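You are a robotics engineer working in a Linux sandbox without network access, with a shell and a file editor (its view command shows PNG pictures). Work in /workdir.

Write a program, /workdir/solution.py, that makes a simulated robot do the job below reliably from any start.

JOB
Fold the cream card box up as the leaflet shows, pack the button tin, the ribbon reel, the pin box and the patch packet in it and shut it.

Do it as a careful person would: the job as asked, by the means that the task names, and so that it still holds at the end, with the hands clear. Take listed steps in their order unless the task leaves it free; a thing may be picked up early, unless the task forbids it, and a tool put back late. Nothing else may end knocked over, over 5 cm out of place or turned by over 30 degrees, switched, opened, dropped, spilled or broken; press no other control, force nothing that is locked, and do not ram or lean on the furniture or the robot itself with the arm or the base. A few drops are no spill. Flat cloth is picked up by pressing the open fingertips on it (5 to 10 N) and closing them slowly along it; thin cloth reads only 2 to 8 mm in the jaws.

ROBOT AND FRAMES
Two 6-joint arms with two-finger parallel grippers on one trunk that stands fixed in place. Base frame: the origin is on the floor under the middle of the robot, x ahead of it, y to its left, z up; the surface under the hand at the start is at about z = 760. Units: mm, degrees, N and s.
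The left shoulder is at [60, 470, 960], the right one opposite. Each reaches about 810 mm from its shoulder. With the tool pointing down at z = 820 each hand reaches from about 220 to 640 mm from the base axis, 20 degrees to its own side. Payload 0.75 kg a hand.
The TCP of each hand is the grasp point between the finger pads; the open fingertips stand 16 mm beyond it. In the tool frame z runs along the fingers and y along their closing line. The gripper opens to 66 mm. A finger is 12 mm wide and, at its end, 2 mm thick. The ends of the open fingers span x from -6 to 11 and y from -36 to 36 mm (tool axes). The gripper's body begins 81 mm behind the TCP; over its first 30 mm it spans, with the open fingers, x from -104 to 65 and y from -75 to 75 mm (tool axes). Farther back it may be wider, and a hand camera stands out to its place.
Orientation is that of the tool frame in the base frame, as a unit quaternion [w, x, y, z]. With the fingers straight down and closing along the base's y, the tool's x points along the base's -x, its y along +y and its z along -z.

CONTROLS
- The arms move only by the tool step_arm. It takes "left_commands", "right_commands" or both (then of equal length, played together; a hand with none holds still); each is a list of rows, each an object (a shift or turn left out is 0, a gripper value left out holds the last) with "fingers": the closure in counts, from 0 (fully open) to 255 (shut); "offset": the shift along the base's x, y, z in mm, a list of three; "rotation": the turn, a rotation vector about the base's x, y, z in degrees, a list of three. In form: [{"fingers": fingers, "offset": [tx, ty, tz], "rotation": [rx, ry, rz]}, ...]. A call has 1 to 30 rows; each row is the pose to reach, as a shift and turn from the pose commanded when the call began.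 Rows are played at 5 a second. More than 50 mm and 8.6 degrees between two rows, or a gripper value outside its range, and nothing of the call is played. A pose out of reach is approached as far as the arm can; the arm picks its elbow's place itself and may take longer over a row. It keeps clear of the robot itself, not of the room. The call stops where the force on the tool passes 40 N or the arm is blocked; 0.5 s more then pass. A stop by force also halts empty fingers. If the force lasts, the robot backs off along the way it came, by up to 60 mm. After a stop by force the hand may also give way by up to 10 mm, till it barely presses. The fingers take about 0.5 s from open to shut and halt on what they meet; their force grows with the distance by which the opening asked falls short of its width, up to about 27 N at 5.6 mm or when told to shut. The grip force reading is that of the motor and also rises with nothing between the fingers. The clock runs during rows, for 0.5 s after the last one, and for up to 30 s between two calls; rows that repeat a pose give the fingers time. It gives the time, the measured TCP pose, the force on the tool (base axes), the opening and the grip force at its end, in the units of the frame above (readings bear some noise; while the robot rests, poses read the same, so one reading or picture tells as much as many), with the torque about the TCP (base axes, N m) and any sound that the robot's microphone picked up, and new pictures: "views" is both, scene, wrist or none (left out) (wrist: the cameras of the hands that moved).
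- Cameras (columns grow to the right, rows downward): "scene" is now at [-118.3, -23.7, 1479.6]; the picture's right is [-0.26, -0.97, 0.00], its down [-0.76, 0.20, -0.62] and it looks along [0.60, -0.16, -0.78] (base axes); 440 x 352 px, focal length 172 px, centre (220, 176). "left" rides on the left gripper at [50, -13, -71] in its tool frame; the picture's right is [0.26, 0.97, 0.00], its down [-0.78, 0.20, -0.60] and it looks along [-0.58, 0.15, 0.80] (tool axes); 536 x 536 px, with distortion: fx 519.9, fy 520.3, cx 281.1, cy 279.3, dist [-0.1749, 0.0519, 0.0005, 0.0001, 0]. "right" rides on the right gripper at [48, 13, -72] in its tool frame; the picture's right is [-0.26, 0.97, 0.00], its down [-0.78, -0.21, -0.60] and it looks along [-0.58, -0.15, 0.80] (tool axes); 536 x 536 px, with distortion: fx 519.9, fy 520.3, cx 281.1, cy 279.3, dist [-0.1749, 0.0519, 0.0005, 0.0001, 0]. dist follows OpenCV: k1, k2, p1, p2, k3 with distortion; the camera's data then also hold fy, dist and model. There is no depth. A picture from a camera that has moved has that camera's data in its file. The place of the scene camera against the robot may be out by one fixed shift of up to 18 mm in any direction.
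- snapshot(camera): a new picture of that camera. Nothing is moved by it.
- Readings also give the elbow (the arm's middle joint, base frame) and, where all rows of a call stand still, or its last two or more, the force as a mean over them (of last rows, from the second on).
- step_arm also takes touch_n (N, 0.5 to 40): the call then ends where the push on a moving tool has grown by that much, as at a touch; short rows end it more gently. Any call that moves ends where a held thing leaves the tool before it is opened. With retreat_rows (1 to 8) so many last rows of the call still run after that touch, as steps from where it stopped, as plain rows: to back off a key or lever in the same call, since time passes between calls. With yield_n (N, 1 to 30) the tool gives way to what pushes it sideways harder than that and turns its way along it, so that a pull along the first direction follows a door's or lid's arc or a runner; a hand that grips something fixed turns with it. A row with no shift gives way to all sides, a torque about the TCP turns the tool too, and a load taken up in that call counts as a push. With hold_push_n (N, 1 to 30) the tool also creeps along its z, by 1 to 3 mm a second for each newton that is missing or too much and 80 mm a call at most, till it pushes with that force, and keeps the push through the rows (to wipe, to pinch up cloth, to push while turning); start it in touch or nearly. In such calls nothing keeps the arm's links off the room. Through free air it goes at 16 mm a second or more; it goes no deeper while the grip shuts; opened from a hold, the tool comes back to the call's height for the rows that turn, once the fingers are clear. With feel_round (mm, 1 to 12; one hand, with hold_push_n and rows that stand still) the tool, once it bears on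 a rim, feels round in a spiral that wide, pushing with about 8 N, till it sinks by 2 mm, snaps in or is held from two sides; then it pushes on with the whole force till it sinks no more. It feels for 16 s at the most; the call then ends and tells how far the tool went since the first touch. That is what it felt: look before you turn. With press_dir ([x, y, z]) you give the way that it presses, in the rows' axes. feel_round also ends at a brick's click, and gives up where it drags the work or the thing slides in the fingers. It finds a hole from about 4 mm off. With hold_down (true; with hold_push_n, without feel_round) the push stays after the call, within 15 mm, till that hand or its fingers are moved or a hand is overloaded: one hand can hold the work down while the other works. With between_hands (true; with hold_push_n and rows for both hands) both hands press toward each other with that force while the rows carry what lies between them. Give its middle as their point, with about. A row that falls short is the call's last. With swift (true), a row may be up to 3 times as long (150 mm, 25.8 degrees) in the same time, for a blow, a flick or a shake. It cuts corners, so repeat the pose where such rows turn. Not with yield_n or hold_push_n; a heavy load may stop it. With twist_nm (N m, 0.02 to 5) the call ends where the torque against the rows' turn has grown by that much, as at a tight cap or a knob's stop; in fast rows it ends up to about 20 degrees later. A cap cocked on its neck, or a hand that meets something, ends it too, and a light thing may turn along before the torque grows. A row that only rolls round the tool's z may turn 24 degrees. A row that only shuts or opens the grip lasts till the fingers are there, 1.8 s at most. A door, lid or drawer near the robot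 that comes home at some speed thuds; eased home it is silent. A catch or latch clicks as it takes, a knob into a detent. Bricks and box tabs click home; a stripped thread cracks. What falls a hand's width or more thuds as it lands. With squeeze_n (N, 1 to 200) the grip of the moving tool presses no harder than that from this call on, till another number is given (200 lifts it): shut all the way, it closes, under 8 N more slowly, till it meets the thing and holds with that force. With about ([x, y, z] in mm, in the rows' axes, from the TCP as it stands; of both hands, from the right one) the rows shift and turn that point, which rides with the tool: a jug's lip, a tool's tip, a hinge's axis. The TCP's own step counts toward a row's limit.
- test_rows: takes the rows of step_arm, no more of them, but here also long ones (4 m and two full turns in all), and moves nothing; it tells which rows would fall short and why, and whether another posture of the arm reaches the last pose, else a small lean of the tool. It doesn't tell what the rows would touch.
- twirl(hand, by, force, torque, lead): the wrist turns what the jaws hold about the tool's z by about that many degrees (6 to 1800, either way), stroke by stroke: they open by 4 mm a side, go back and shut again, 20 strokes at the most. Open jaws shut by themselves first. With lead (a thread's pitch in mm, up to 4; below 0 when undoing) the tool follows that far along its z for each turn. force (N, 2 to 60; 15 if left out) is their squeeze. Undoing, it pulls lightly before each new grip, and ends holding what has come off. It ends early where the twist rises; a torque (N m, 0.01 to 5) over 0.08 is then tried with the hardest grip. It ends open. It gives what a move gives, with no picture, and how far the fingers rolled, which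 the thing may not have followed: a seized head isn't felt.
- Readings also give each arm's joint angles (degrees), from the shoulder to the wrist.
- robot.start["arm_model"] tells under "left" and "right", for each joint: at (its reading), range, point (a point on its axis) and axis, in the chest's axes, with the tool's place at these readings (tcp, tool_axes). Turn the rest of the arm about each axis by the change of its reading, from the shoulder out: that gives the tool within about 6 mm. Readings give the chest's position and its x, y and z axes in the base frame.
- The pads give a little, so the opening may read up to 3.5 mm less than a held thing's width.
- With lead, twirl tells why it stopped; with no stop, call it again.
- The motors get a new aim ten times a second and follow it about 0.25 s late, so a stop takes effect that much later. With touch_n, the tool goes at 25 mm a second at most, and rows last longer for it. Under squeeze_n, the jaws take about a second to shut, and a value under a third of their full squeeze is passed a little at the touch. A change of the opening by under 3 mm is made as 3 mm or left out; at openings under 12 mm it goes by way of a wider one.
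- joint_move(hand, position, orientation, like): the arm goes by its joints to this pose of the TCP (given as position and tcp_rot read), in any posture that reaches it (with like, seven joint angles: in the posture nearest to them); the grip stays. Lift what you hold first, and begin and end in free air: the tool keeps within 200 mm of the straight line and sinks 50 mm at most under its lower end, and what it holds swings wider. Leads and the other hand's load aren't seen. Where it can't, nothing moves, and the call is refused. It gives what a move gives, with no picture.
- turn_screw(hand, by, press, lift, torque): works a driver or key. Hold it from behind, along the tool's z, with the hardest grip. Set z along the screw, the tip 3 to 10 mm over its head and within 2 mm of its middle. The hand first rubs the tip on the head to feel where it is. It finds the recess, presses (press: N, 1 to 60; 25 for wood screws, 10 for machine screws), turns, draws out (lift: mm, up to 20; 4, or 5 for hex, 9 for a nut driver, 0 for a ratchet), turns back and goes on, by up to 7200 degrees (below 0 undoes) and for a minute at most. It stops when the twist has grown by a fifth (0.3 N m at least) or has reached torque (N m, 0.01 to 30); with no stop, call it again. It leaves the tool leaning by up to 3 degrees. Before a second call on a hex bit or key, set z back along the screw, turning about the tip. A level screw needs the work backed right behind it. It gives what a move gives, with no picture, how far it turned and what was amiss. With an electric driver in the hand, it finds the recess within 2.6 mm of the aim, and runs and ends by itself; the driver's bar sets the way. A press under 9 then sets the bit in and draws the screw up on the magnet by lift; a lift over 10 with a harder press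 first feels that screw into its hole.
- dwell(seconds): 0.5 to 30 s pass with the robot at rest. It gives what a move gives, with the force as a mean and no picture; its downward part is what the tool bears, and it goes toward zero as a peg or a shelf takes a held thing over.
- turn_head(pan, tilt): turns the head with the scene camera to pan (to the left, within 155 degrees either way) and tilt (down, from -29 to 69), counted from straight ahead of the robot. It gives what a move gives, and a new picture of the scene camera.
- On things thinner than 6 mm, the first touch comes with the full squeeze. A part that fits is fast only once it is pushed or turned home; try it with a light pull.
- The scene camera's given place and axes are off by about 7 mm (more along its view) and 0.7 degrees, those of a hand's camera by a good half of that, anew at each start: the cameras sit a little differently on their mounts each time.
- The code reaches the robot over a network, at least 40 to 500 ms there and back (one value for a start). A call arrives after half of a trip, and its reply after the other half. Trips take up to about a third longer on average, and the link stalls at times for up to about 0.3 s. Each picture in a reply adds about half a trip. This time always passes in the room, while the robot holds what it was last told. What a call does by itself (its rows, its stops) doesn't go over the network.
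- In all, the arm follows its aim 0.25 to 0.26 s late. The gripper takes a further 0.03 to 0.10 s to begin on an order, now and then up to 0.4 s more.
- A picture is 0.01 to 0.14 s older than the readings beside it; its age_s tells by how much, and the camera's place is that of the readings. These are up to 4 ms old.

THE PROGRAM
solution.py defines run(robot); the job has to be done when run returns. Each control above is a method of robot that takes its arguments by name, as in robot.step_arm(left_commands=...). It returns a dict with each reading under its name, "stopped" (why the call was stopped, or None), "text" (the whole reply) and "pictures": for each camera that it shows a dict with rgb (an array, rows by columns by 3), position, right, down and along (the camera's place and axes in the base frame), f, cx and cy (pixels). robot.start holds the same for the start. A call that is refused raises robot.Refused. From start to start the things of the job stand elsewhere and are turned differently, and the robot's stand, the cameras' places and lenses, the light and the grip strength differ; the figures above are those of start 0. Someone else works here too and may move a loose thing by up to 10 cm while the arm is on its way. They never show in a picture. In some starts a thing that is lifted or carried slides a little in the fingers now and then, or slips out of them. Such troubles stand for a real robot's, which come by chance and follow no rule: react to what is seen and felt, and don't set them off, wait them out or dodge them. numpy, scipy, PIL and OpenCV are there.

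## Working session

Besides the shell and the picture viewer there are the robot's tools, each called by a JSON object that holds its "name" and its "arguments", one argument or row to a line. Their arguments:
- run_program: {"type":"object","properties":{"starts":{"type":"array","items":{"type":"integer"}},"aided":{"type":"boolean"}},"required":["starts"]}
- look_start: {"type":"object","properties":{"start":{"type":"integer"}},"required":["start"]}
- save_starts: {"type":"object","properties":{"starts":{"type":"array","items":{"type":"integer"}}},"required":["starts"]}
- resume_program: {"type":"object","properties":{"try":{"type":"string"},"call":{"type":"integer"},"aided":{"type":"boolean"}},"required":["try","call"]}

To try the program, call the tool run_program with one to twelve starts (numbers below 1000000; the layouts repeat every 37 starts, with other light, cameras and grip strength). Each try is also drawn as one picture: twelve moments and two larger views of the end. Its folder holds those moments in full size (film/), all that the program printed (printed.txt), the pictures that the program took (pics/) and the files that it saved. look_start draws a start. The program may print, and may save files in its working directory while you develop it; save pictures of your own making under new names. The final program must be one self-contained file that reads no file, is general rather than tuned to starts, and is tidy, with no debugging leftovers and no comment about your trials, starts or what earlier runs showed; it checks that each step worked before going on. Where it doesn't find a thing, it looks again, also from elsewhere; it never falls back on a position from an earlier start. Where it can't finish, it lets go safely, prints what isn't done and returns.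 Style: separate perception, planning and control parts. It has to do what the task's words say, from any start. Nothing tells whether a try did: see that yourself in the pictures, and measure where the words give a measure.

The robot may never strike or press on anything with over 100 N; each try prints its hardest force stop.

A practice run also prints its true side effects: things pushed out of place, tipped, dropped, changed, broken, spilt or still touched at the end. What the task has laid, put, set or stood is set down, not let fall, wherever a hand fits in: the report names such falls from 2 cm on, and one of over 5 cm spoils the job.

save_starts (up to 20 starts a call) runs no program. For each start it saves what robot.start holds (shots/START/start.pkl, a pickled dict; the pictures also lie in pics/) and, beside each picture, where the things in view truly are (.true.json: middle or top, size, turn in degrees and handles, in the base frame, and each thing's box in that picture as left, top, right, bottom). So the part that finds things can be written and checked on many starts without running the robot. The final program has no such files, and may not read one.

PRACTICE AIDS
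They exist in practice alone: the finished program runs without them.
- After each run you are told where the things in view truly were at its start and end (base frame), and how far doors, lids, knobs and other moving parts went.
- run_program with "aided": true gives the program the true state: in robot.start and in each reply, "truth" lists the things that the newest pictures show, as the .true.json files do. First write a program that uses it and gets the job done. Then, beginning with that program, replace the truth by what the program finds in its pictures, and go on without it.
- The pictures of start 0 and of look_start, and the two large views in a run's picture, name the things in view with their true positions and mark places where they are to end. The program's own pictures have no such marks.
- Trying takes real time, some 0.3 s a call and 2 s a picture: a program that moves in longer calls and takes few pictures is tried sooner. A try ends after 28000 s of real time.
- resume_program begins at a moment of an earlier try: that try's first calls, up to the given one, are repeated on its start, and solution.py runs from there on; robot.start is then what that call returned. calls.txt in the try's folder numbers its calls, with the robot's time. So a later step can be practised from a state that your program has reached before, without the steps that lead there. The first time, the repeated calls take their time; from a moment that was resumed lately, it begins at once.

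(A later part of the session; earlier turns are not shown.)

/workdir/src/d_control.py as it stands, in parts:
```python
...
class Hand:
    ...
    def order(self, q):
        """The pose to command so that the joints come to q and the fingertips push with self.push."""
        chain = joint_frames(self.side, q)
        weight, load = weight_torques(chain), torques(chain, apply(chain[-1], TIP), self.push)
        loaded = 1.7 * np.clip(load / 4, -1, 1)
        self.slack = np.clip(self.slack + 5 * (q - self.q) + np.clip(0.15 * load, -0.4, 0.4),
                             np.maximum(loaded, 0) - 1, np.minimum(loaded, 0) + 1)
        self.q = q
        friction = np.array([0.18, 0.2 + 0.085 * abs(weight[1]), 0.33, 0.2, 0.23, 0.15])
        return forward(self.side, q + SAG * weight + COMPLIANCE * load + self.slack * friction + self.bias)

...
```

```bash
cd /workdir; sed -i 's/q + SAG \* weight + COMPLIANCE/q - SAG * weight + COMPLIANCE/' src/d_control.py; cat src/b_perception.py
```

```text
# ======================================================================================
# Perception
# ======================================================================================

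class View:
    """A picture with its camera's model and pose, and a mask of what the fingers leave free."""

    def __init__(self, picture, T=None):
        self.rgb = np.ascontiguousarray(picture['rgb'])
        self.height, self.width = self.rgb.shape[:2]
        self.focal = np.array([picture['f'], picture.get('fy', picture['f'])])
        self.centre = np.array([picture['cx'], picture['cy']])
        self.dist = np.array(picture.get('dist', np.zeros(5)), float)
        axes = np.array([picture['right'], picture['down'], picture['along']], float).T
        self.pose = pose(ortho(axes), picture['position']) if T is None else T
        self.shade = np.log(self.rgb.astype(np.float32) @ np.float32([0.15, 0.35, 0.5]) + 10)
        self.free = np.zeros((self.height, self.width), np.uint8)
        self.free[3:-3, 3:-3] = 1
        self.gradients = {}
        self.joints = None

    def mask_fingers(self, mount, gap, margin):
        for sign in (1, -1):
            points = apply(inv(mount), finger_points(sign, gap))
            outline = np.clip(self.pixels(points[points[:, 2] > 3]), -3000, 3000).astype(np.int32)
            hidden = cv2.fillConvexPoly(np.zeros_like(self.free), cv2.convexHull(outline), 1)
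            self.free[cv2.dilate(hidden, np.ones((2 * margin + 1,) * 2, np.uint8)) > 0] = 0

    def pixels(self, X):
        """Projects points that are given in the camera's frame."""
        depth = np.maximum(X[..., 2], 1.0)
        x, y = X[..., 0] / depth, X[..., 1] / depth
        k1, k2, p1, p2, _ = self.dist
        r2 = np.minimum(x * x + y * y, 1.2)
        k = 1 + k1 * r2 + k2 * r2 * r2
        bent = [x * k + 2 * p1 * x * y + p2 * (r2 + 2 * x * x), y * k + p1 * (r2 + 2 * y * y) + 2 * p2 * x * y]
        return np.stack(bent, -1) * self.focal + self.centre

    def project(self, points):
        return self.pixels(apply(inv(self.pose), points))

    def shows(self, uv):
        u = np.clip(np.rint(uv[..., 0]), 0, self.width - 1).astype(int)
        v = np.clip(np.rint(uv[..., 1]), 0, self.height - 1).astype(int)
        return self.free[v, u] > 0

    def darkening(self, uv, normals, blur):
        """How much darker the picture gets across the normals."""
        if blur not in self.gradients:
            soft = cv2.GaussianBlur(self.shade, (0, 0), blur)
            slopes = [cv2.Sobel(soft, cv2.CV_32F, 1, 0), cv2.Sobel(soft, cv2.CV_32F, 0, 1)]
            self.gradients[blur] = np.dstack(slopes) * (-blur * 2.5 / 8)
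        uv = uv.astype(np.float32)
        return (cv2.remap(self.gradients[blur], uv[..., 0], uv[..., 1], cv2.INTER_LINEAR) * normals).sum(-1)


def outline_samples(step=5.0):
    """Rows of (panel, x, y, outward x, outward y, panel across a crease or -1, panel across a slit or -1)."""
    def panel_at(point, among):
        return next((NAMES.index(other) for other in among if inside(PANELS[other][3], *point)), -1)

    rows = []
    for index, name in enumerate(NAMES):
        others = [other for other in NAMES if other != name]
        joined = [other for other in others if name == PANELS[other][0] or other == PANELS[name][0]]
        for polygon in [PANELS[name][3]] + ([SLOT, mirrored(SLOT)] if name == 'floor' else []):
            corners = np.array(polygon, float)
            for a, b in zip(corners, np.roll(corners, -1, 0)):
                count = int(np.linalg.norm(b - a) / step + 0.2)
                out = unit((b - a)[::-1] * (1, -1))
                for t in (np.arange(count) + 0.5) / max(count, 1):
                    p = a + t * (b - a)
                    rows.append((index, *p, *out, panel_at(p + 0.5 * out, joined), panel_at(p + 4.2 * out, NAMES)))
    return np.array(rows, float)


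SAMPLES = outline_samples()


class Edges:
    """The edges of the box that a camera should see: points on the panels, and their places in the picture."""

    def __init__(self, view, box, camera=None, among=NAMES):
        camera = view.pose if camera is None else camera
        frames = panel_frames(box.angles)
        stack = np.array([frames[name] for name in NAMES])
        eye = apply(inv(box.pose), camera[:3, 3])
        eyes = np.array([apply(inv(frame), eye) for frame in stack])

        rows = SAMPLES[np.isin(SAMPLES[:, 0], [NAMES.index(name) for name in among])]
        panel, joined, beside = rows[:, [0, 5, 6]].astype(int).T
        upper = eyes[panel, 2] > CARD / 2
        bend = np.degrees(np.arccos(np.clip((stack[panel, :3, 2] * stack[joined, :3, 2]).sum(1), -1, 1)))
        crease = joined >= 0
        inset = np.where(crease & upper, CARD / 2 * np.tan(np.radians(np.minimum(bend, 120) / 2)), 0)
        points = np.c_[rows[:, 1:3] - inset[:, None] * rows[:, 3:5], upper * CARD]
        outward = np.c_[rows[:, 3:5], np.zeros(len(rows))]
        sight = eyes[panel] - points
        sight /= np.linalg.norm(sight, axis=1, keepdims=True)
        cut_shows = ~crease & ((sight * outward).sum(1) > 0.15)
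        level = stack[panel, 2, 2] > 0.97
        keep = np.where(crease, (bend > 35) & (abs(sight[:, 2]) > 0.2), cut_shows | (abs(sight[:, 2]) > 0.1))

        # Where the cut face of a raised panel shows, it is a dark band with a second border.
        band = cut_shows & ~level & ((sight * outward).sum(1) > 0.5)
        pick = np.r_[np.flatnonzero(keep), np.flatnonzero(band)]
        second = np.arange(len(pick)) >= keep.sum()
        self.panel, self.points = panel[pick], points[pick]
        self.points[second, 2] = CARD - self.points[second, 2]
        across = np.c_[np.zeros((len(pick), 2)), np.where(upper[pick] ^ second, -1.0, 1.0)]
        away = np.where(cut_shows[pick, None], across, outward[pick])
        self.darker = ~crease[pick] & ~second & (level | cut_shows)[pick]
        self.crowded = (beside[pick] >= 0) & ~crease[pick] & level[pick] & (stack[beside[pick], 2, 2] > 0.97)
        self.weight = np.where(crease[pick], 0.5, 1.0)

        to_camera = inv(camera) @ box.pose
        placed = self.placed(box.angles)
        self.uv = view.pixels(apply(to_camera, placed))
        step = [view.pixels(apply(to_camera, placed + np.einsum('nij,nj->ni', stack[self.panel, :3, :3], d))) - self.uv
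                for d in (np.cross((0, 0, 1), outward[pick]), away)]
        self.normals = step[0][:, ::-1] * (1, -1) / (np.linalg.norm(step[0], axis=1, keepdims=True) + 1e-9)
        self.normals *= np.sign((self.normals * step[1]).sum(1) + 1e-12)[:, None]
        unhidden = apply(to_camera, placed)[:, 2] > 30
        for index, name in enumerate(NAMES):
            ray = apply(inv(stack[index]), placed) - eyes[index]
            for face in (0.3, CARD - 0.3):
                t = (face - eyes[index, 2]) / np.where(abs(ray[:, 2]) < 1e-6, 1e-6, ray[:, 2])
                before = (t > 0) & ((1 - t) * np.linalg.norm(ray, axis=1) > 3.5) & (self.panel != index)
                if before.any():
                    hit = eyes[index] + t[:, None] * ray
                    unhidden &= ~(before & inside(PANELS[name][3], hit[:, 0], hit[:, 1]))
        self.select(unhidden)

    def select(self, mask):
        for key, value in vars(self).items():
            setattr(self, key, value[mask])
        return self

    def placed(self, angles):
        """The points in the box's frame."""
        frames = panel_frames(angles)
        stack = np.array([frames[name] for name in NAMES])[self.panel]
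        return np.einsum('nij,nj->ni', stack[:, :3, :3], self.points) + stack[:, :3, 3]

    def strength(self, view, uv, blur):
        """Contrast of each edge at the places uv (trials, edges, 2)."""
        step = view.darkening(uv, self.normals, blur)
        return np.where(self.darker, step, 0.8 * abs(step))

    def match(self, view, reach):
        """Keeps the edges that are found within reach pixels, and notes where."""
        steps = np.arange(-reach, reach + 0.01, 0.5)
        s = self.strength(view, self.uv + steps[:, None, None] * self.normals, 1.0).T
        merit = np.sqrt(np.clip(s, 0, None)) * np.exp(-0.5 * (steps / (0.8 * reach)) ** 2)
        merit[:, 1:-1] *= (s[:, 1:-1] >= s[:, :-2]) & (s[:, 1:-1] > s[:, 2:])
        merit[:, [0, -1]] = 0
        k, n = np.clip(merit.argmax(1), 1, len(steps) - 2), np.arange(len(s))
        a, b, c = s[n, k - 1], s[n, k], s[n, k + 1]
        self.offset = steps[k] + 0.25 * (a - c) / np.minimum(a - 2 * b + c, -1e-6)
        self.found = self.uv + self.offset[:, None] * self.normals
        self.weight = self.weight * np.clip(b / 0.1, 0, 1)
        return self.select((merit[n, k] > 0) & (b > 0.04))

    def misfit(self, view, to_camera, angles):
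        uv = view.pixels(apply(to_camera, self.placed(angles)))
        return ((uv - self.found) * self.normals).sum(1) * self.weight


def beyond(name):
    """A panel and all that hang on it."""
    return [name] + [far for other in HINGES if PANELS[other][0] == name for far in beyond(other)]


def search_place(view, box, reach, turn, step, blur):
    """The shift and turn on the table, about the box's supposed pose, that fits the picture best."""
    loose = [far for name, doubt in box.doubt.items() if doubt > 5 for far in beyond(name)]
    grid = np.arange(-reach, reach + 0.1, step)
    shifts = np.stack(np.meshgrid(grid, grid, [0.0]), -1).reshape(-1, 1, 3)
    to_camera = inv(view.pose)
    best = (-np.inf, box.pose)
    for angle in np.arange(-turn, turn + 0.01, step / 3):
        trial = Box(box.pose @ turn_about('z', (0, -40, 0), angle), box.angles)
        edges = Edges(view, trial, among=[name for name in NAMES if name not in loose])
        edges.select(~edges.crowded)
        if len(edges.uv) < 10:
            continue
        edges.select(slice(None, None, 1 + len(edges.uv) // 200))
        uv = view.pixels(apply(to_camera @ trial.pose, edges.placed(box.angles)) + shifts @ to_camera[:3, :3].T)
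        contrast = np.clip(edges.strength(view, uv, blur), -0.1, 0.25) - 0.02
        score = (contrast * edges.weight * view.shows(uv)).mean(1)
        if score.max() > best[0]:
            best = (score.max(), shift(*shifts[score.argmax(), 0]) @ trial.pose)
    return best[1]


def search_angle(view, box, camera, name):
    """The angle of one crease, about the expected one, that fits the picture best."""
    expected, doubt = box.angles[name], box.doubt[name]
    trials = np.arange(max(0.0, expected - 3.5 * doubt), min(125.0, expected + 3.5 * doubt), 1.5)
    scores = []
    for angle in trials:
        edges = Edges(view, Box(box.pose, {**box.angles, name: angle}), camera, beyond(name))
        edges.select(view.shows(edges.uv) & ~edges.crowded)
        contrast = np.clip(edges.strength(view, edges.uv[None], 1.3), -0.05, 0.2) - 0.04 if len(edges.uv) else 0.0
        scores.append(np.sum(contrast * edges.weight) - 0.1 * ((angle - expected) / doubt) ** 2)
    return float(trials[np.argmax(scores)])


class Fit:
    """Fits the box's pose and doubtful angles to one picture.  play: how far the camera may be off (degrees, mm)."""

    def __init__(self, view, box, play=(0.3, 1.0), reach=10.0):
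        self.view, self.prior, self.play = view, box, np.repeat(play, 3)
        self.free = [name for name in HINGES if box.doubt.get(name, 0) > 0]
        self.x = np.r_[place_of(box.pose), np.zeros(6), [box.angles[name] for name in self.free]]
        self.expected = self.x.copy()
        self.spread = np.r_[30, 30, 8, self.play, [box.doubt[name] for name in self.free]]
        self.error = self.spread
        loose = [name for name in self.free if box.doubt[name] > 5]
        firm = [name for name in NAMES if not any(name in beyond(other) for other in loose)]
        for share in (1.0, 0.6, 0.4):
            self.refine(max(2.5, share * reach), firm)
        for name in loose:
            self.x[9 + self.free.index(name)] = search_angle(view, self.box(), self.camera(), name)
        for pixels in (4.0, 2.5, 2.0):
            self.refine(pixels, NAMES)
        self.edges = self.visible(NAMES)
        self.due = np.bincount(self.edges.panel, self.edges.weight * ~self.edges.crowded, len(NAMES))
        if len(self.edges.uv):
            self.edges.match(view, 2.0).select(abs(self.edges.offset) < 1.2)
        self.met = np.bincount(self.edges.panel, self.edges.weight * ~self.edges.crowded, len(NAMES))

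    def box(self, x=None):
        x = self.x if x is None else x
        return Box(on_table(*x[:3]), {**self.prior.angles, **dict(zip(self.free, x[9:]))}, self.prior.doubt)

    def camera(self, x=None):
        return self.view.pose @ twist((self.x if x is None else x)[3:9], np.array([0, 0, -100.0]))

    def visible(self, among):
        edges = Edges(self.view, self.box(), self.camera(), among)
        return edges.select(self.view.shows(edges.uv))

    def refine(self, reach, among):
        edges = self.visible(among)
        if reach > 5:
            edges.select(~edges.crowded)
        if len(edges.uv) < 8 or len(edges.match(self.view, reach).uv) < 8:
            return

        def residuals(x):
            box = self.box(x)
            misfit = edges.misfit(self.view, inv(self.camera(x)) @ box.pose, box.angles) / (reach / 3)
            return np.r_[np.sign(misfit) * np.sqrt(np.log1p(misfit ** 2)), (x - self.expected) / self.spread]

        solution = least_squares(residuals, self.x, x_scale=self.spread, max_nfev=12)
        self.x = solution.x
        self.error = np.sqrt(np.diag(np.linalg.inv(solution.jac.T @ solution.jac)))

    def agreement(self, among=NAMES):
        """The share of these panels' edges that the picture bears out, and how many it should show."""
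        index = [NAMES.index(name) for name in among]
        return self.met[index].sum() / max(self.due[index].sum(), 1.0), self.due[index].sum()

    def sound(self):
        """Whether the picture settles the box's pose."""
        share, due = self.agreement()
        return share > 0.55 and due > 50 and self.error[:2].max() < 3.0 and self.error[2] < 0.8

    def shows(self, name):
        share, due = self.agreement(beyond(name))
        return share > 0.45 and due > 8

    def result(self):
        box = self.box()
        for name, error in zip(self.free, self.error[9:]):
            box.doubt[name] = float(np.clip(3 * error, 2.0, max(2.0, self.prior.doubt[name])))
        return box


def find_blank(view):
    """The flat blank in a picture of the whole table."""
    best = None
    for y in (-130, -280, -430):
        guess = Box(search_place(view, Box(on_table(430, y, 0)), 130, 30, 7.5, 1.0))
        fit = Fit(view, guess, reach=2.5)
        if best is None or fit.met.sum() > best.met.sum():
            best = fit
    return best


OFFSET_SPREAD = np.array([1.5, 0.5, 0.5, 3, 1.5, 3, 0.4, 0.4, 0.4, 3, 3, 6, 0.3, 0.3, 0.3, 1, 1, 1])


def adjust_arm(arm, fits, box, box_known):
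    """Sets the arm's offsets, and the box's pose unless it is known, so that the fitted pictures agree."""
    start = place_of(box.pose)
    points = [fit.edges.placed(box.angles) for fit in fits]

    def misfits(x):
        arm.offsets = x[:18]
        for fit, placed in zip(fits, points):
            to_camera = inv(arm.camera(fit.view.joints)) @ on_table(*x[18:])
            yield ((fit.view.pixels(apply(to_camera, placed)) - fit.edges.found) * fit.edges.normals).sum(1)

    def residuals(x):
        priors = [x[:18] / OFFSET_SPREAD, (x[18:] - start) / ((0.01,) * 3 if box_known else (30, 30, 5))]
        return np.concatenate(priors + [misfit * 10 / np.sqrt(len(misfit)) for misfit in misfits(x)])

    x = least_squares(residuals, np.r_[arm.offsets, start], x_scale=np.r_[OFFSET_SPREAD, 3, 3, 1]).x
    return Box(on_table(*x[18:])), [np.sqrt(np.mean(misfit ** 2)) for misfit in misfits(x)]


def fit_blank(arm, view, box, rough):
    """The flat blank in a picture by a camera whose pose is roughly or fairly well known; None if unclear."""
    view.pose = arm.camera(view.joints)
    search = (72, 10, 4.0, 4.0) if rough else (15, 3, 3.0, 3.0)
    fit = Fit(view, Box(search_place(view, box, *search)), play=(3.0, 10.0) if rough else (1.0, 4.0))
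    share, due = fit.agreement()
    return fit if share > 0.85 and due > 70 else None


def calibrate_arm(arm, views, box, box_known):
    """Learns an arm's offsets from pictures of the flat blank.  Gives the box, and how many pictures agree."""
    fits = []
    for rough in (True, False, False):
        fits = [fit for fit in (fit_blank(arm, view, box, rough) for view in views) if fit]
        while fits:
            box, errors = adjust_arm(arm, fits, box, box_known)
            if max(errors) < 1.8:
                break
            fits.pop(int(np.argmax(errors)))
    return box, len(fits)


# name: hue in degrees, size (across, along, height), whether it is round
THINGS = {'ribbon reel': (355, (50, 50, 20), True), 'pin box': (50, (36, 52, 18), False),
          'patch packet': (130, (42, 56, 20), False), 'button tin': (225, (49, 49, 20), True)}


def colour_map(rgb, hue):
    """How strongly each pixel has that hue."""
    h, s, v = np.moveaxis(cv2.cvtColor(rgb.astype(np.float32) / 255, cv2.COLOR_RGB2HSV), -1, 0)
    width = 12 if 30 < hue < 70 else 18 if hue > 300 else 40
    return np.exp(-(wrap(h - hue) / width) ** 2) * np.clip((s - 0.15) / 0.35, 0, 1) * np.clip(v / 0.08, 0, 1)


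def plan_view(view, centre, half, step, height):
    """The picture redrawn as a map of the level plane at that height, with the x and y of its pixels."""
    x, y = np.meshgrid(*[c + np.arange(-half, half + step, step) for c in centre[:2]], indexing='ij')
    uv = view.project(np.dstack([x, y, np.full_like(x, height)])).astype(np.float32)
    return cv2.remap(view.rgb, uv[..., 0], uv[..., 1], cv2.INTER_LINEAR), view.shows(uv), x, y


def patch_map(view, name, centre, half):
    """How well a patch of a thing's colour and size stands out, at each x and y about a centre."""
    step = 3.0
    rgb, shown, x, y = plan_view(view, centre, half + 60, step, TABLE + 18)
    radius = step * np.hypot(*np.mgrid[-20:21, -20:21])
    core, ring = radius < 27, (radius > 35) & (radius < 58)
    score = cv2.filter2D(colour_map(rgb, THINGS[name][0]) * shown, -1, core / core.sum() - 2.5 * ring / ring.sum())
    return [a[20:-20, 20:-20] for a in (score, x, y)]


def find_tray(view):
    """The tray's pose and the rough places of the things, from the square in which they lie on it."""
    maps = {name: patch_map(view, name, (410, 100), 260) for name in THINGS}
    _, x, y = maps['pin box']
    wide = {name: cv2.dilate(np.minimum(maps[name][0], 0.3), np.ones((5, 5))) for name in THINGS}
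    best = (-np.inf,)
    for yaw in range(0, 90, 6):
        steps = [np.rint(61 / 3 * heading(yaw + 45 + 90 * k)).astype(int) for k in range(4)]
        rolled = {(name, k): np.roll(wide[name], -steps[k], (0, 1)) for name in THINGS for k in range(4)}
        for order in itertools.permutations(range(4)):
            score = sum(rolled[pair] for pair in zip(THINGS, order))[21:-21, 21:-21]
            if score.max() > best[0]:
                best = (score.max(), np.add(np.unravel_index(score.argmax(), score.shape), 21), steps, order)
    merit, middle, steps, order = best
    places = {}
    for name, k in zip(THINGS, order):
        i, j = middle + steps[k]
        near = np.where(np.hypot(x - x[i, j], y - y[i, j]) < 16, maps[name][0], -9)
        places[name] = np.array([x.flat[near.argmax()], y.flat[near.argmax()]])
    centre = np.mean(list(places.values()), 0)
    yaw = bearing(sum(heading(4 * bearing(p - centre) - 180) for p in places.values())) / 4
    return (on_table(*centre, yaw), places) if merit > 0.4 else None
```

```bash
cd /workdir; cat src/c_planning.py src/e_job.py; cat dev/shim.py dev/b.sh dev/ed.py dev/lib.py dev/r.py
```

```text
# ======================================================================================
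# Planning
# ======================================================================================

HULL = np.array([(x, y, -81) for x in (-104, 65) for y in (-75, 75)]
                + [(x, y, 17) for x in (-6, 11) for y in (-36, 36)] + [(0, 0, -200)], float)


class Room:
    """Where a hand may go freely: over the things on the table and short of the leaflet."""

    def __init__(self):
        self.leaflet_x = 550.0
        self.height = 88.0  # over the table

    def overreach(self, T):
        """How far a hand at T stands out toward the leaflet."""
        x, _, z = (apply(T, HULL) - (0, 0, TABLE)).T
        return max(0.0, np.minimum(x - self.leaflet_x - 0.25 * z, 3 * (320 - z)).max())

    def allows(self, T):
        return apply(T, HULL)[:, 2].min() > TABLE + self.height and not self.overreach(T) and T[0, 3] > 240


def viewpoint(arm, R, target, distance):
    """The tool pose of orientation R whose camera looks at a point from that far."""
    camera = R @ arm.mount()[:3, :3]
    return pose(camera, target - camera[:, 2] * distance) @ inv(arm.mount())


def viewpoints(arm, room, target, distances, pitches=(0, 20), rolls=(0,), turn=30):
    """All the tool poses, with their joint angles, from which a hand can well look at a point."""
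    found = []
    for yaw, pitch, roll, distance in itertools.product(range(-180, 180, turn), pitches, rolls, distances):
        T = viewpoint(arm, rot('z', yaw) @ rot('y', pitch) @ rot('x', roll) @ DOWN, target, distance)
        if room.allows(T) and arm.ease(T) > 8 and abs(arm.joints(T)[3]) < 85:
            found.append((T, arm.joints(T)))
    return found


def calibration_tour(arm, room, box, targets, q, count):
    """Viewpoints in postures as unlike as may be, in a short order that begins with a distant one."""
    rim = SAMPLES[(SAMPLES[:, 5] < 0) & (SAMPLES[:, 6] < 0), 1:3]
    rim = apply(box.pose, np.c_[rim, np.zeros(len(rim))])

    def telling(T):
        camera = T @ arm.mount()
        x, y, z = apply(inv(camera), rim).T
        return camera[2, 2] < -0.62 and np.sum((abs(y) < 0.5 * z) & (abs(x) < np.where(y < -0.2 * z, 0.5, 0.3) * z)) > 85

    found = [(T, joints, distance) for target in targets for distance in (270, 330, 400)
             for T, joints in viewpoints(arm, room, box.point(*target, 0), [distance], (-20, 5, 30), (-35, 0, 35))
             if abs(joints[5]) < 150 and joints[4] > 24 and telling(T)]
    if len(found) < count:
        raise Unfinished('the %s hand cannot get a view of the box' % arm.side)
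    marks = np.array([np.r_[joints * (1.5, 1, 1, 1.2, 1, 0.6), distance / 6] for _, joints, distance in found])
    chosen = [int(np.argmin([abs(joints - q).sum() - 2 * distance for _, joints, distance in found]))]
    while len(chosen) < count:
        chosen.append(int(np.linalg.norm(marks[:, None] - marks[chosen], axis=2).min(1).argmax()))
    order = [chosen.pop(0)]
    while chosen:
        order.append(chosen.pop(int(abs(marks[chosen, :6] - marks[order[-1], :6]).max(1).argmin())))
    return [found[k][0] for k in order]


def easiest(arm, options, path_of, cost=lambda option: 0.0):
    """Of several ways to do a thing, the one that the arm does with most ease."""
    rated = [(arm.ease(*path_of(option)), option) for option in options]
    rated = [(min(ease, 14) - cost(option), option) for ease, option in rated if ease > 0]
    if not rated:
        raise Unfinished('the %s hand does not reach' % arm.side)
    return max(rated, key=lambda pair: pair[0])[1]


class Crease:
    """A crease that lies on the table, seen in section: u runs outward from it, z up.

    It is bent in strokes: one fingertip stands on the card at a depth inside the crease and holds it down,
    while the hand tilts about that fingertip and closes, so that the other finger carries the panel over.
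    """
    RELIEF = 0.12  # how the inner faces of the fingers draw back from their tips

    def __init__(self, box, name, flip=False, lean=0.0, along=0.0):
        _, middle, outward, outline = PANELS[name]
        self.out = box.pose[:3, :3] @ (*outward, 0)
        self.axis = np.cross(self.out, (0, 0, 1))
        self.origin = box.point(*middle, 0) + along * self.axis
        self.upright = box.facing(rot('z', (90 if outward[0] else 0) + (180 if flip else 0)))
        self.sign = np.sign(self.upright[:, 1] @ self.out)
        self.lean = lean
        self.most_tilt = 50.0 if name in ('front', 'top', 'inner') else 45.0
        self.links = [(max((np.array(outline) - middle) @ outward), 0.0)]  # lengths, and bends before them
        if name == 'inner':
            self.links = [(49.1, 0.0)]
        elif name == 'top':
            self.links = [(6.7, 0.0), (49.1, box.angles['inner'])]
        elif name == 'front':
            top, inner = box.angles['top'], box.angles['inner']
            self.links = [(51.1, 0.0), (3.0, top)] if top > inner else [(51.1, 0.0), (6.7, top), (3.0, inner)]

    def at(self, tilt, gap, depth, lift=0.0):
        """The tool pose with the inner fingertip on the card."""
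        R = rot(self.axis, tilt) @ rot(self.out, self.lean * np.clip(tilt / 22, 0, 1)) @ self.upright
        corner = -4.9 * np.sign((rot(self.out, self.lean) @ self.upright)[2, 0]) if self.lean else 0.0
        return tip_pose(R, self.origin - depth * self.out + (0, 0, CARD + lift), -self.sign * gap / 2, corner)

    def extent(self):
        """Poses that span what strokes ask of the arm."""
        return [self.at(tilt, OPEN - 1.2 * tilt, 8 + 0.7 * tilt) for tilt in np.linspace(0, self.most_tilt, 6)]

    def face(self, angle, side=1):
        """Points (u, z) along the outer face of the bent panel, or with side -1 its inner face."""
        start, points = np.array([0, CARD / 2]), []
        for length, bend in self.links:
            angle += bend
            points.append(start + np.outer(np.linspace(0, length, 100), heading(angle))
                          + side * CARD / 2 * heading(angle - 90))
            start = start + length * heading(angle)
        return np.vstack(points)

    def from_tip(self, angle, depth, tilt, side=1):
        """That face along the closing line and up the fingers, counted from the inner fingertip."""
        points = self.face(angle, side) - (-depth, CARD - 1)
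        return points @ heading(tilt), points @ heading(tilt + 90)

    def gap(self, angle, depth, tilt):
        """The opening at which the outer finger touches the panel."""
        across, up = self.from_tip(angle, depth, tilt)
        return max((across - self.RELIEF * up)[up > (-3.5 if angle < 90 else 0)], default=0.0)

    def depth(self, angle):
        """How far inside the crease the inner fingertip can stand while the outer one clears the panel."""
        margin = 7.0 if angle < 15 else 5.0 if angle < 45 else 6.5
        return float(min(OPEN - margin - self.face(angle)[:, 0].max(), sum(length for length, _ in self.links) + 4))

    def stroke(self, start, goal, depth):
        """Rows of (angle, tilt, gap).  First the panel's edge rides on the outer finger, later its tip pushes."""
        across, up = self.from_tip(start, depth, 0)
        edge = int(np.argmax(across)) if start < 60 else -1
        rows = []
        for angle in np.r_[np.arange(start + 5, goal - 2, 5.0), goal]:
            points = self.face(angle) - (-depth, CARD - 1)
            ride = bearing(points[edge]) - np.degrees(np.arcsin(min(1, up[edge] / np.linalg.norm(points[edge]))))
            push = bearing(points[-35])
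            tilt = ride if angle < 75 else push if angle > 130 else max(ride, min(push, angle - 55))
            tilt = min(tilt, self.most_tilt)
            inner_across, inner_up = self.from_tip(angle, depth, tilt, -1)
            room = min((inner_across + self.RELIEF * inner_up)[inner_up > 3], default=99.0)
            if (ride > self.most_tilt and angle - tilt < 52) or room < 0.5:
                break
            rows.append((angle, tilt, self.gap(angle, depth, tilt)))
        return rows


def plan_crease(arm, box, name):
    options = [Crease(box, name, flip, lean) for lean in (0, 9, -9, 16, -16) for flip in (False, True)]
    return easiest(arm, options, Crease.extent,
                   lambda crease: 0.5 * abs(crease.lean) + 0.01 * abs(arm.joints(crease.at(0, OPEN, 8))[5]))


def plan_ear(arm, box, sx, sy):
    """Poses and gaps for an ear: one fingertip stands in the corner of the floor, the other sweeps round it."""
    sweep = ((38, 66), (55, 66), (75, 66), (92, 66), (106, 62), (115, 50), (119, 36), (120, 22), (120, 12), (120, 4))

    def path(flip):
        rows = []
        for angle, gap in sweep:
            R = rot('z', bearing(heading(angle) * (sx, sy))) @ rot('y', -5 if gap > 30 else -8)
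            R = box.facing(R @ rot('z', 90 if flip else -90))
            rows.append((tip_pose(R, box.point(79 * sx, 51 * sy, CARD), gap / 2 if flip else -gap / 2), gap))
        return rows

    return easiest(arm, (path(False), path(True)), lambda rows: [T for T, _ in rows],
                   lambda rows: 0.02 * abs(arm.joints(rows[3][0])[5]))


def plan_slide(arm, box, goal, x, y, turns):
    """Poses with both fingertips on the card at (x, y), before and after the box is slid to a goal."""
    def path(turn):
        T = tip_pose(box.facing(rot('z', turn)), box.point(x, y, CARD))
        return T, goal @ inv(box.pose) @ T

    return easiest(arm, [path(turn) for turn in turns], list, lambda ends: 0.02 * abs(arm.joints(ends[0])[5]))


# ======================================================================================
# The job
# ======================================================================================

class Job:
    """The steps of the job.  Each looks, plans, acts, and looks again to see that it worked."""

    def __init__(self, robot):
        self.link = Link(robot)
        self.room = Room()
        self.right, self.left = Hand(self.link, 'right', self.room), Hand(self.link, 'left', self.room)
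        self.box = self.tray = self.things = None
        self.scene_fix = np.eye(4)  # what the scene camera's given pose is out by
        self.station_x = None

    def steps(self):
        return [('find the box and the tray', self.find_work),
                ('fold the sides up', self.fold_sides),
                ('fold the ears in', self.fold_ears),
                ('crease the top of the front wall', self.crease_hem),
                ('crease the front wall', self.crease_front)]

    # ---- looking

    def scene(self):
        view = View(self.link.picture('scene'))
        view.pose = self.scene_fix @ view.pose
        return view

    def survey(self, hand, x=0.0, y=0.0, panels=()):
        """Updates the box from the hand's camera, which looks at the place (x, y) of it and must see the panels."""
        tried = []
        for distance in (310, 380, 330, 420, 350):
            options = viewpoints(hand.arm, self.room, self.box.point(x, y, 10), [distance])
            options = [(T, q) for T, q in options if all(abs(q - old).max() > 35 for old in tried)] or options
            if not options:
                continue
            T, q = min(options, key=lambda option: np.linalg.norm(option[1] - hand.q))
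            tried.append(q)
            hand.travel(T, OPEN, hold=1)
            view = hand.look()
            for reach, turn, step in ((9, 2, 3.0), (110, 24, 6.0)):
                guess = Box(search_place(view, self.box, reach, turn, step, step), self.box.angles, self.box.doubt)
                fit = Fit(view, guess, reach=2.5 * step)
                if fit.sound():
                    self.box = fit.result()
                    if all(fit.shows(name) for name in panels):
                        return
                    break
        raise Unfinished('the box is not seen as it should be')

    def calibrate(self, hand, targets, box_known):
        """Learns how the hand truly lies from pictures of the flat blank."""
        views = []
        for count in (10, 7):
            for T in calibration_tour(hand.arm, self.room, self.box, targets, hand.q, count):
                hand.travel(T, OPEN, hold=2)
                views.append(hand.look())
            self.box, agreeing = calibrate_arm(hand.arm, views, self.box, box_known)
            if agreeing >= 7:
                hand.arm.calibrated = True
                return
        raise Unfinished('the %s hand\'s camera does not make out the blank' % hand.side)

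    def park(self, hand):
        side = 1 if hand.side == 'left' else -1
        hand.travel(pose(rot('z', -30 * side) @ DOWN, (340, 330 * side if side > 0 else -520, 1040)), OPEN)

    # ---- steps

    def find_work(self):
        view = View(self.link.reply['pictures']['scene'])
        blank, tray = find_blank(view), find_tray(view)
        if blank.agreement()[0] < 0.6 or tray is None:
            self.park(self.left)
            self.link.call('turn_head', pan=-15, tilt=52)
            view = self.scene()
            blank, tray = find_blank(view), find_tray(view)
        if blank.agreement()[0] < 0.5 or tray is None:
            raise Unfinished('they are not in sight')
        self.box = blank.box()
        self.room.leaflet_x = max(self.room.leaflet_x, self.box.pose[0, 3] + 155)
        self.station_x = max(388.0, self.box.pose[0, 3] - 100)
        self.park(self.left)
        self.calibrate(self.right, ((0, 60), (0, -40), (0, -170)), box_known=False)
        self.scene_fix = self.box.pose @ inv(blank.box().pose)
        view.pose = self.scene_fix @ view.pose
        self.tray, self.things = find_tray(view) or tray

        tray_edge = apply(self.tray, [(x, y, 0) for x in (-95, 95) for y in (-95, 95)])[:, 1].min()
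        self.slide_blank(self.station_x, min(-245.0, tray_edge - 230))
        self.park(self.right)
        self.calibrate(self.left, ((0, 90), (0, 170)), box_known=True)
        self.park(self.left)

    def slide_blank(self, x, y):
        """Brings the blank to (x, y), square to the robot.  Only a small panel lets the fingertips turn it."""
        for _ in range(5):
            here_x, here_y, yaw = place_of(self.box.pose)
            if abs(yaw) > 5:
                ear = (-122, 116)
                goal = on_table(max(x, self.box.point(*ear, 0)[0] + 112), min(y, here_y + 40), 0)
                slide(self.right, *plan_slide(self.right.arm, self.box, goal, *ear, (0, 180)), 44.0)
            elif np.hypot(here_x - x, here_y - y) > 12:
                goal = on_table(x, y, yaw)
                slide(self.right, *plan_slide(self.right.arm, self.box, goal, 0, -55, (0, 90, -90)), OPEN)
            else:
                return
            self.box.pose = goal
            self.survey(self.right)
        raise Unfinished('the blank does not go where it is slid')

    def crease(self, name, goal, enough, look_at, depth=None, outside=0.0, strokes=7):
        """Bends a crease toward the goal, stroke by stroke, until it stays at enough."""
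        self.survey(self.right, *look_at, panels=[name])
        for _ in range(strokes):
            start = self.box.angles[name]
            if start >= enough:
                return
            crease = plan_crease(self.right.arm, self.box, name)
            reached = bend(self.right, crease, start, goal, depth if depth and start < 8 else crease.depth(start),
                           outside)
            self.box.expect(name, max(start, rest_angle(reached)), 9.0)
            self.survey(self.right, *look_at, panels=[name])
        if self.box.angles[name] < enough - 8:
            raise Unfinished('the %s springs back' % name.rstrip('+-'))

    def fold_sides(self):
        for sx in (1, -1):
            self.crease(signed('side', sx), 162, 76, (50 * sx, 20))

    def fold_ears(self):
        for sx, sy in ((1, -1), (1, 1), (-1, 1), (-1, -1)):
            name, side = signed('front ear' if sy > 0 else 'back ear', sx), signed('side', sx)
            for _ in range(3):
                sweep_ear(self.right, plan_ear(self.right.arm, self.box, sx, sy))
                self.box.expect(name, 72, 14.0)
                self.box.doubt[side] = 5.0
                self.survey(self.right, 40 * sx, 50 * sy, panels=[name])
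                if self.box.angles[name] > 62:
                    break
            else:
                raise Unfinished('an ear springs back')

    def crease_hem(self):
        self.crease('top', 158, 64, (0, 110), depth=3.5)

    def crease_front(self):
        self.room.height = 125.0
        self.crease('front', 84, 33, (0, 80), depth=5.5, outside=16, strokes=4)

    def finish(self):
        pass


def run(robot):
    job = Job(robot)
    steps = job.steps()
    try:
        while steps:
            steps[0][1]()
            steps.pop(0)
    except (Unfinished, robot.Refused) as reason:
        print('Not done: %s (%s).' % ('; '.join(text for text, _ in steps), reason))
    job.finish()


# ---------------------------------------------------------------- dev shim
import pickle, os, traceback, copy
np.set_printoptions(precision=1,suppress=True,linewidth=200)
LOG=open('log.txt','w'); NS=[0]; ANG={}; JOB=[None]; TRUE={}; OPT={}
def log(*a): print(*a,file=LOG,flush=True)
SHORT={'left side':'side+','right side':'side-','left front ear':'front ear+','right front ear':'front ear-','left back ear':'back ear+','right back ear':'back ear-','front wall':'front','wall top':'top','inner wall':'inner','back wall':'back','lid':'lid','left lid wing':'wing+','right lid wing':'wing-','lid flap':'flap'}
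ABBR=lambda k:k.replace('front ear','fe').replace('back ear','be').replace('side','s').replace('wing','w')
def absorb(r):
    for t in r.get('truth',[]):
        n=SHORT.get(t['name'].replace('cream card box ',''))
        if n: ANG[n]=t['now']
        if t['name']=='cream card box': TRUE['box']=on_table(*t['centre'][:2],t['yaw']-180); TRUE['tilt']=t['tilt']; TRUE['z']=t['centre'][2]
        if t['name'] in THINGS: TRUE[t['name']]=t
def vec(v,f='%.1f'): return '['+' '.join(f%x for x in v)+']'
def angs(keys=None): return ' '.join('%s=%.0f'%(ABBR(k),v) for k,v in ANG.items() if abs(v)>.5 and (keys is None or k in keys))
_call=Link.call
def call(self,control,**a):
    r=_call(self,control,**a); absorb(r)
    if r.get('stopped') and 'held thing' not in r['stopped']: log('  STOP',r['stopped'][:90])
    for l in re.findall('heard.*',r['text']): log('  SOUND',l[:60])
    for l in re.findall('.*out of reach.*',r['text'])[:1]: log('  SHORT',l[:6],l[55:170])
    return r
Link.call=call
def now(): return JOB[0].link.reply['time_s']
_look=Hand.look; LAST={}
def look(self):
    v=_look(self); NS[0]+=1; j=JOB[0]; LAST['view']=v
    cv2.imwrite('v%03d.png'%NS[0],v.rgb[:,:,::-1]); w=copy.copy(v); w.rgb=w.shade=None; w.free=np.packbits(v.free)
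    pickle.dump(dict(view=vars(w),side=self.side,prior=(j.box.pose,dict(j.box.angles),dict(j.box.doubt)),true=(TRUE.get('box'),dict(ANG)),things={k:TRUE.get(k) for k in THINGS},gap=self.opening(),offsets=self.arm.offsets),open('v%03d.pkl'%NS[0],'wb'))
    return v
Hand.look=look
_result=Fit.result
def result(self): LAST['fit']=self; return _result(self)
Fit.result=result
_survey=Job.survey
def survey(self,hand,*a,**k):
    n=NS[0]
    try: _survey(self,hand,*a,**k)
    finally:
        b=self.box; f=LAST.get('fit'); e=place_of(b.pose)-place_of(TRUE['box']) if 'box' in TRUE else place_of(b.pose)
        log(' t%.0f %s v%d%s'%(now(),hand.side[0],NS[0],'(x%d)'%(NS[0]-n) if NS[0]-n>1 else ''),vec(e),f and '%.2f/%.0f'%f.agreement(),' '.join('%s=%.0f(%+.0f)'%(ABBR(k),ANG.get(k,0),b.angles[k]-ANG.get(k,0)) for k in HINGES if abs(b.angles[k]-ANG.get(k,0))>3.5 or k in k_panels(a,k0)) if (k0:=k) is not None else '')
def k_panels(a,k): return k.get('panels',a[2] if len(a)>2 else ())
Job.survey=survey
_cal=Job.calibrate
def calibrate(self,hand,*a,**k):
    _cal(self,hand,*a,**k); log(' t%.0f cal'%now(),hand.side,vec(hand.arm.offsets[:12]),vec(place_of(self.box.pose)-place_of(TRUE.get('box',np.eye(4)))))
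Job.calibrate=calibrate
_bend=bend
def bend(hand,c,start,goal,depth,*a):
    r=_bend(hand,c,start,goal,depth,*a); log('  bend %.0f->%.0f d%.0f lean %d'%(start,r,depth,c.lean)); return r
def note(hand,tag,keys=None,cams=()):
    for c in cams:
        im=hand.link.picture(c)['rgb']; NS[0]+=1; cv2.imwrite('d%03d_%s_%s.jpg'%(NS[0],tag,c),(255*(im[:,:,::-1]/255.)**.6).astype(np.uint8))
    B=JOB[0].box.pose; C=inv(B)@hand.now(); g=hand.opening()
    log('  ',tag,hand.side[0],vec(apply(C,TIP-[0,g/2,0]),'%.0f'),vec(apply(C,TIP+[0,g/2,0]),'%.0f'),'F',vec(hand.force(),'%.0f'),'g%.1f/%.0f'%(g,hand.reading('grasp_force')),vec(place_of(inv(B)@TRUE['box']),'%.0f') if 'box' in TRUE else '',angs(keys or OPT.get('keys')))
def plain(o):
    if type(o).__name__ in ('Hand','Arm','Box','Room'): return (type(o).__name__,{k:plain(v) for k,v in vars(o).items() if k!='link'},'obj')
    return o
def unplain(o,link):
    if isinstance(o,tuple) and len(o)==3 and isinstance(o[2],str) and o[2]=='obj':
        x=object.__new__(globals()[o[0]])
        if o[0]=='Hand': x.__init__(link,o[1]['side'],None)
        vars(x).update({k:unplain(v,link) for k,v in o[1].items()}); return x
    return o
def checkpoint(tag):
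    j=JOB[0]; t=j.link.call('dwell',seconds=.5)['time_s']
    pickle.dump(dict(tag=tag,t=t,n=NS[0],ANG=ANG,TRUE=TRUE,job={k:plain(v) for k,v in vars(j).items() if k!='link'}),open('ck_%s.pkl'%tag,'wb')); log('CK',tag,t,angs())
def run(robot):
    job=JOB[0]=Job(robot); absorb(robot.start); steps=[s for _,s in job.steps()]; names=[s.__name__ for s in steps]; first=0
    if robot.start['time_s']>0:
        import glob
        for f in sorted(glob.glob('/workdir/runs/*/ck_*.pkl'),reverse=True):
            d=pickle.load(open(f,'rb'))
            if isinstance(d,dict) and abs(d['t']-robot.start['time_s'])<.051 and np.linalg.norm(forward('right',d['job']['right'][1]['q'])[:3,3]-robot.start['right_position'])<25: break
        else: raise SystemExit('no checkpoint')
        vars(job).update({k:unplain(v,job.link) for k,v in d['job'].items()}); ANG.update(d['ANG']); TRUE.update(d['TRUE']); NS[0]=d['n']; job.left.room=job.right.room=job.room; log('RESUME',f)
        first=names.index(d['tag'])+1 if d['tag'] in names else len(names); OPT['from']=d['tag']
    try:
        for s in steps[first:]:
            if OPT.get('before')==s.__name__: break
            s(); checkpoint(s.__name__)
        if 'extra' in globals(): extra(job)
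    except Exception as e:
        log('FAIL',repr(e),[(f.name,f.lineno) for f in traceback.extract_tb(e.__traceback__)][1:]); print('FAIL',e)
    if 'extra' not in globals(): job.finish()
    log('END',now(),angs())
#!/bin/bash
cd /workdir; cat src/[a-e]_*.py dev/shim.py "$@" > solution.py; python3 -m py_compile solution.py
def sub(f,a,b,n=1):
    f='/workdir/'+(f if '/' in f else 'src/'+[x for x in __import__('os').listdir('/workdir/src') if x.startswith(f)][0]); s=open(f).read()
    assert s.count(a)>=1,('missing',a[:60]); assert n==0 or s.count(a)==n,('count',s.count(a),a[:60]); open(f,'w').write(s.replace(a,b))
def cut(f,a,b,new):
    f='/workdir/'+(f if '/' in f else 'src/'+[x for x in __import__('os').listdir('/workdir/src') if x.startswith(f)][0]); s=open(f).read()
    i=s.index(a); j=s.index(b,i+1) if b else len(s); open(f,'w').write(s[:i]+new+s[j:])
import glob,pickle,json,sys,time
for _f in sorted(glob.glob('/workdir/src/[a-e]_*.py')): exec(compile(open(_f).read(),_f,'exec'))
np.set_printoptions(precision=1,suppress=True,linewidth=200)
def draw(view,box,camera=None,gamma=.6):
    im=(255*(view.rgb/255.)**gamma).astype(np.uint8)[:,:,::-1].copy(); e=Edges(view,box,camera); e.select(view.shows(e.uv))
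    for p,d in zip(e.uv,e.darker): cv2.circle(im,tuple(int(v*16) for v in p),14,(0,0,255) if d else (0,255,255),-1,cv2.LINE_AA,4)
    return im
def montage(ims,cols,size=None):
    ims=[cv2.resize(i,(size,size),interpolation=cv2.INTER_AREA) if size else i for i in ims]
    while len(ims)%cols: ims.append(ims[0]*0)
    cv2.imwrite('/workdir/v/a.png',np.vstack([np.hstack(ims[i:i+cols]) for i in range(0,len(ims),cols)]))
def shot(s):
    r=pickle.load(open('/workdir/shots/%d/start.pkl'%s,'rb')); T={}
    for f in glob.glob('/workdir/shots/%d/pics/*.true.json'%s):
        d=json.load(open(f)); T.update({t['name']:t for t in (d if isinstance(d,list) else d['things'])})
    return r,T
def load(run,n):
    d=pickle.load(open(glob.glob('/workdir/runs/%s*/v%03d.pkl'%(run,n))[0],'rb')); v=object.__new__(View); vars(v).update(d['view'])
    v.rgb=np.ascontiguousarray(cv2.imread(glob.glob('/workdir/runs/%s*/v%03d.png'%(run,n))[0])[:,:,::-1]); v.free=np.unpackbits(v.free)[:v.height*v.width].reshape(v.height,v.width); v.gradients={}
    v.shade=View(dict(rgb=v.rgb,f=1,cx=0,cy=0,right=[1,0,0],down=[0,1,0],along=[0,0,1],position=[0,0,0])).shade
    return v,Box(*d['prior']),d
import sys,glob
for run in sorted(glob.glob('/workdir/runs/'+sys.argv[1]+'*')):
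    calls={l.split()[1]:l.split()[0] for l in open(run+'/calls.txt') if 'dwell' in l}
    print(run.split('/')[-1],' '.join('%s:%s'%(l.split()[1],calls.get('%.1f'%float(l.split()[2]),'?')) for l in open(run+'/log.txt') if l.startswith('CK')))
```

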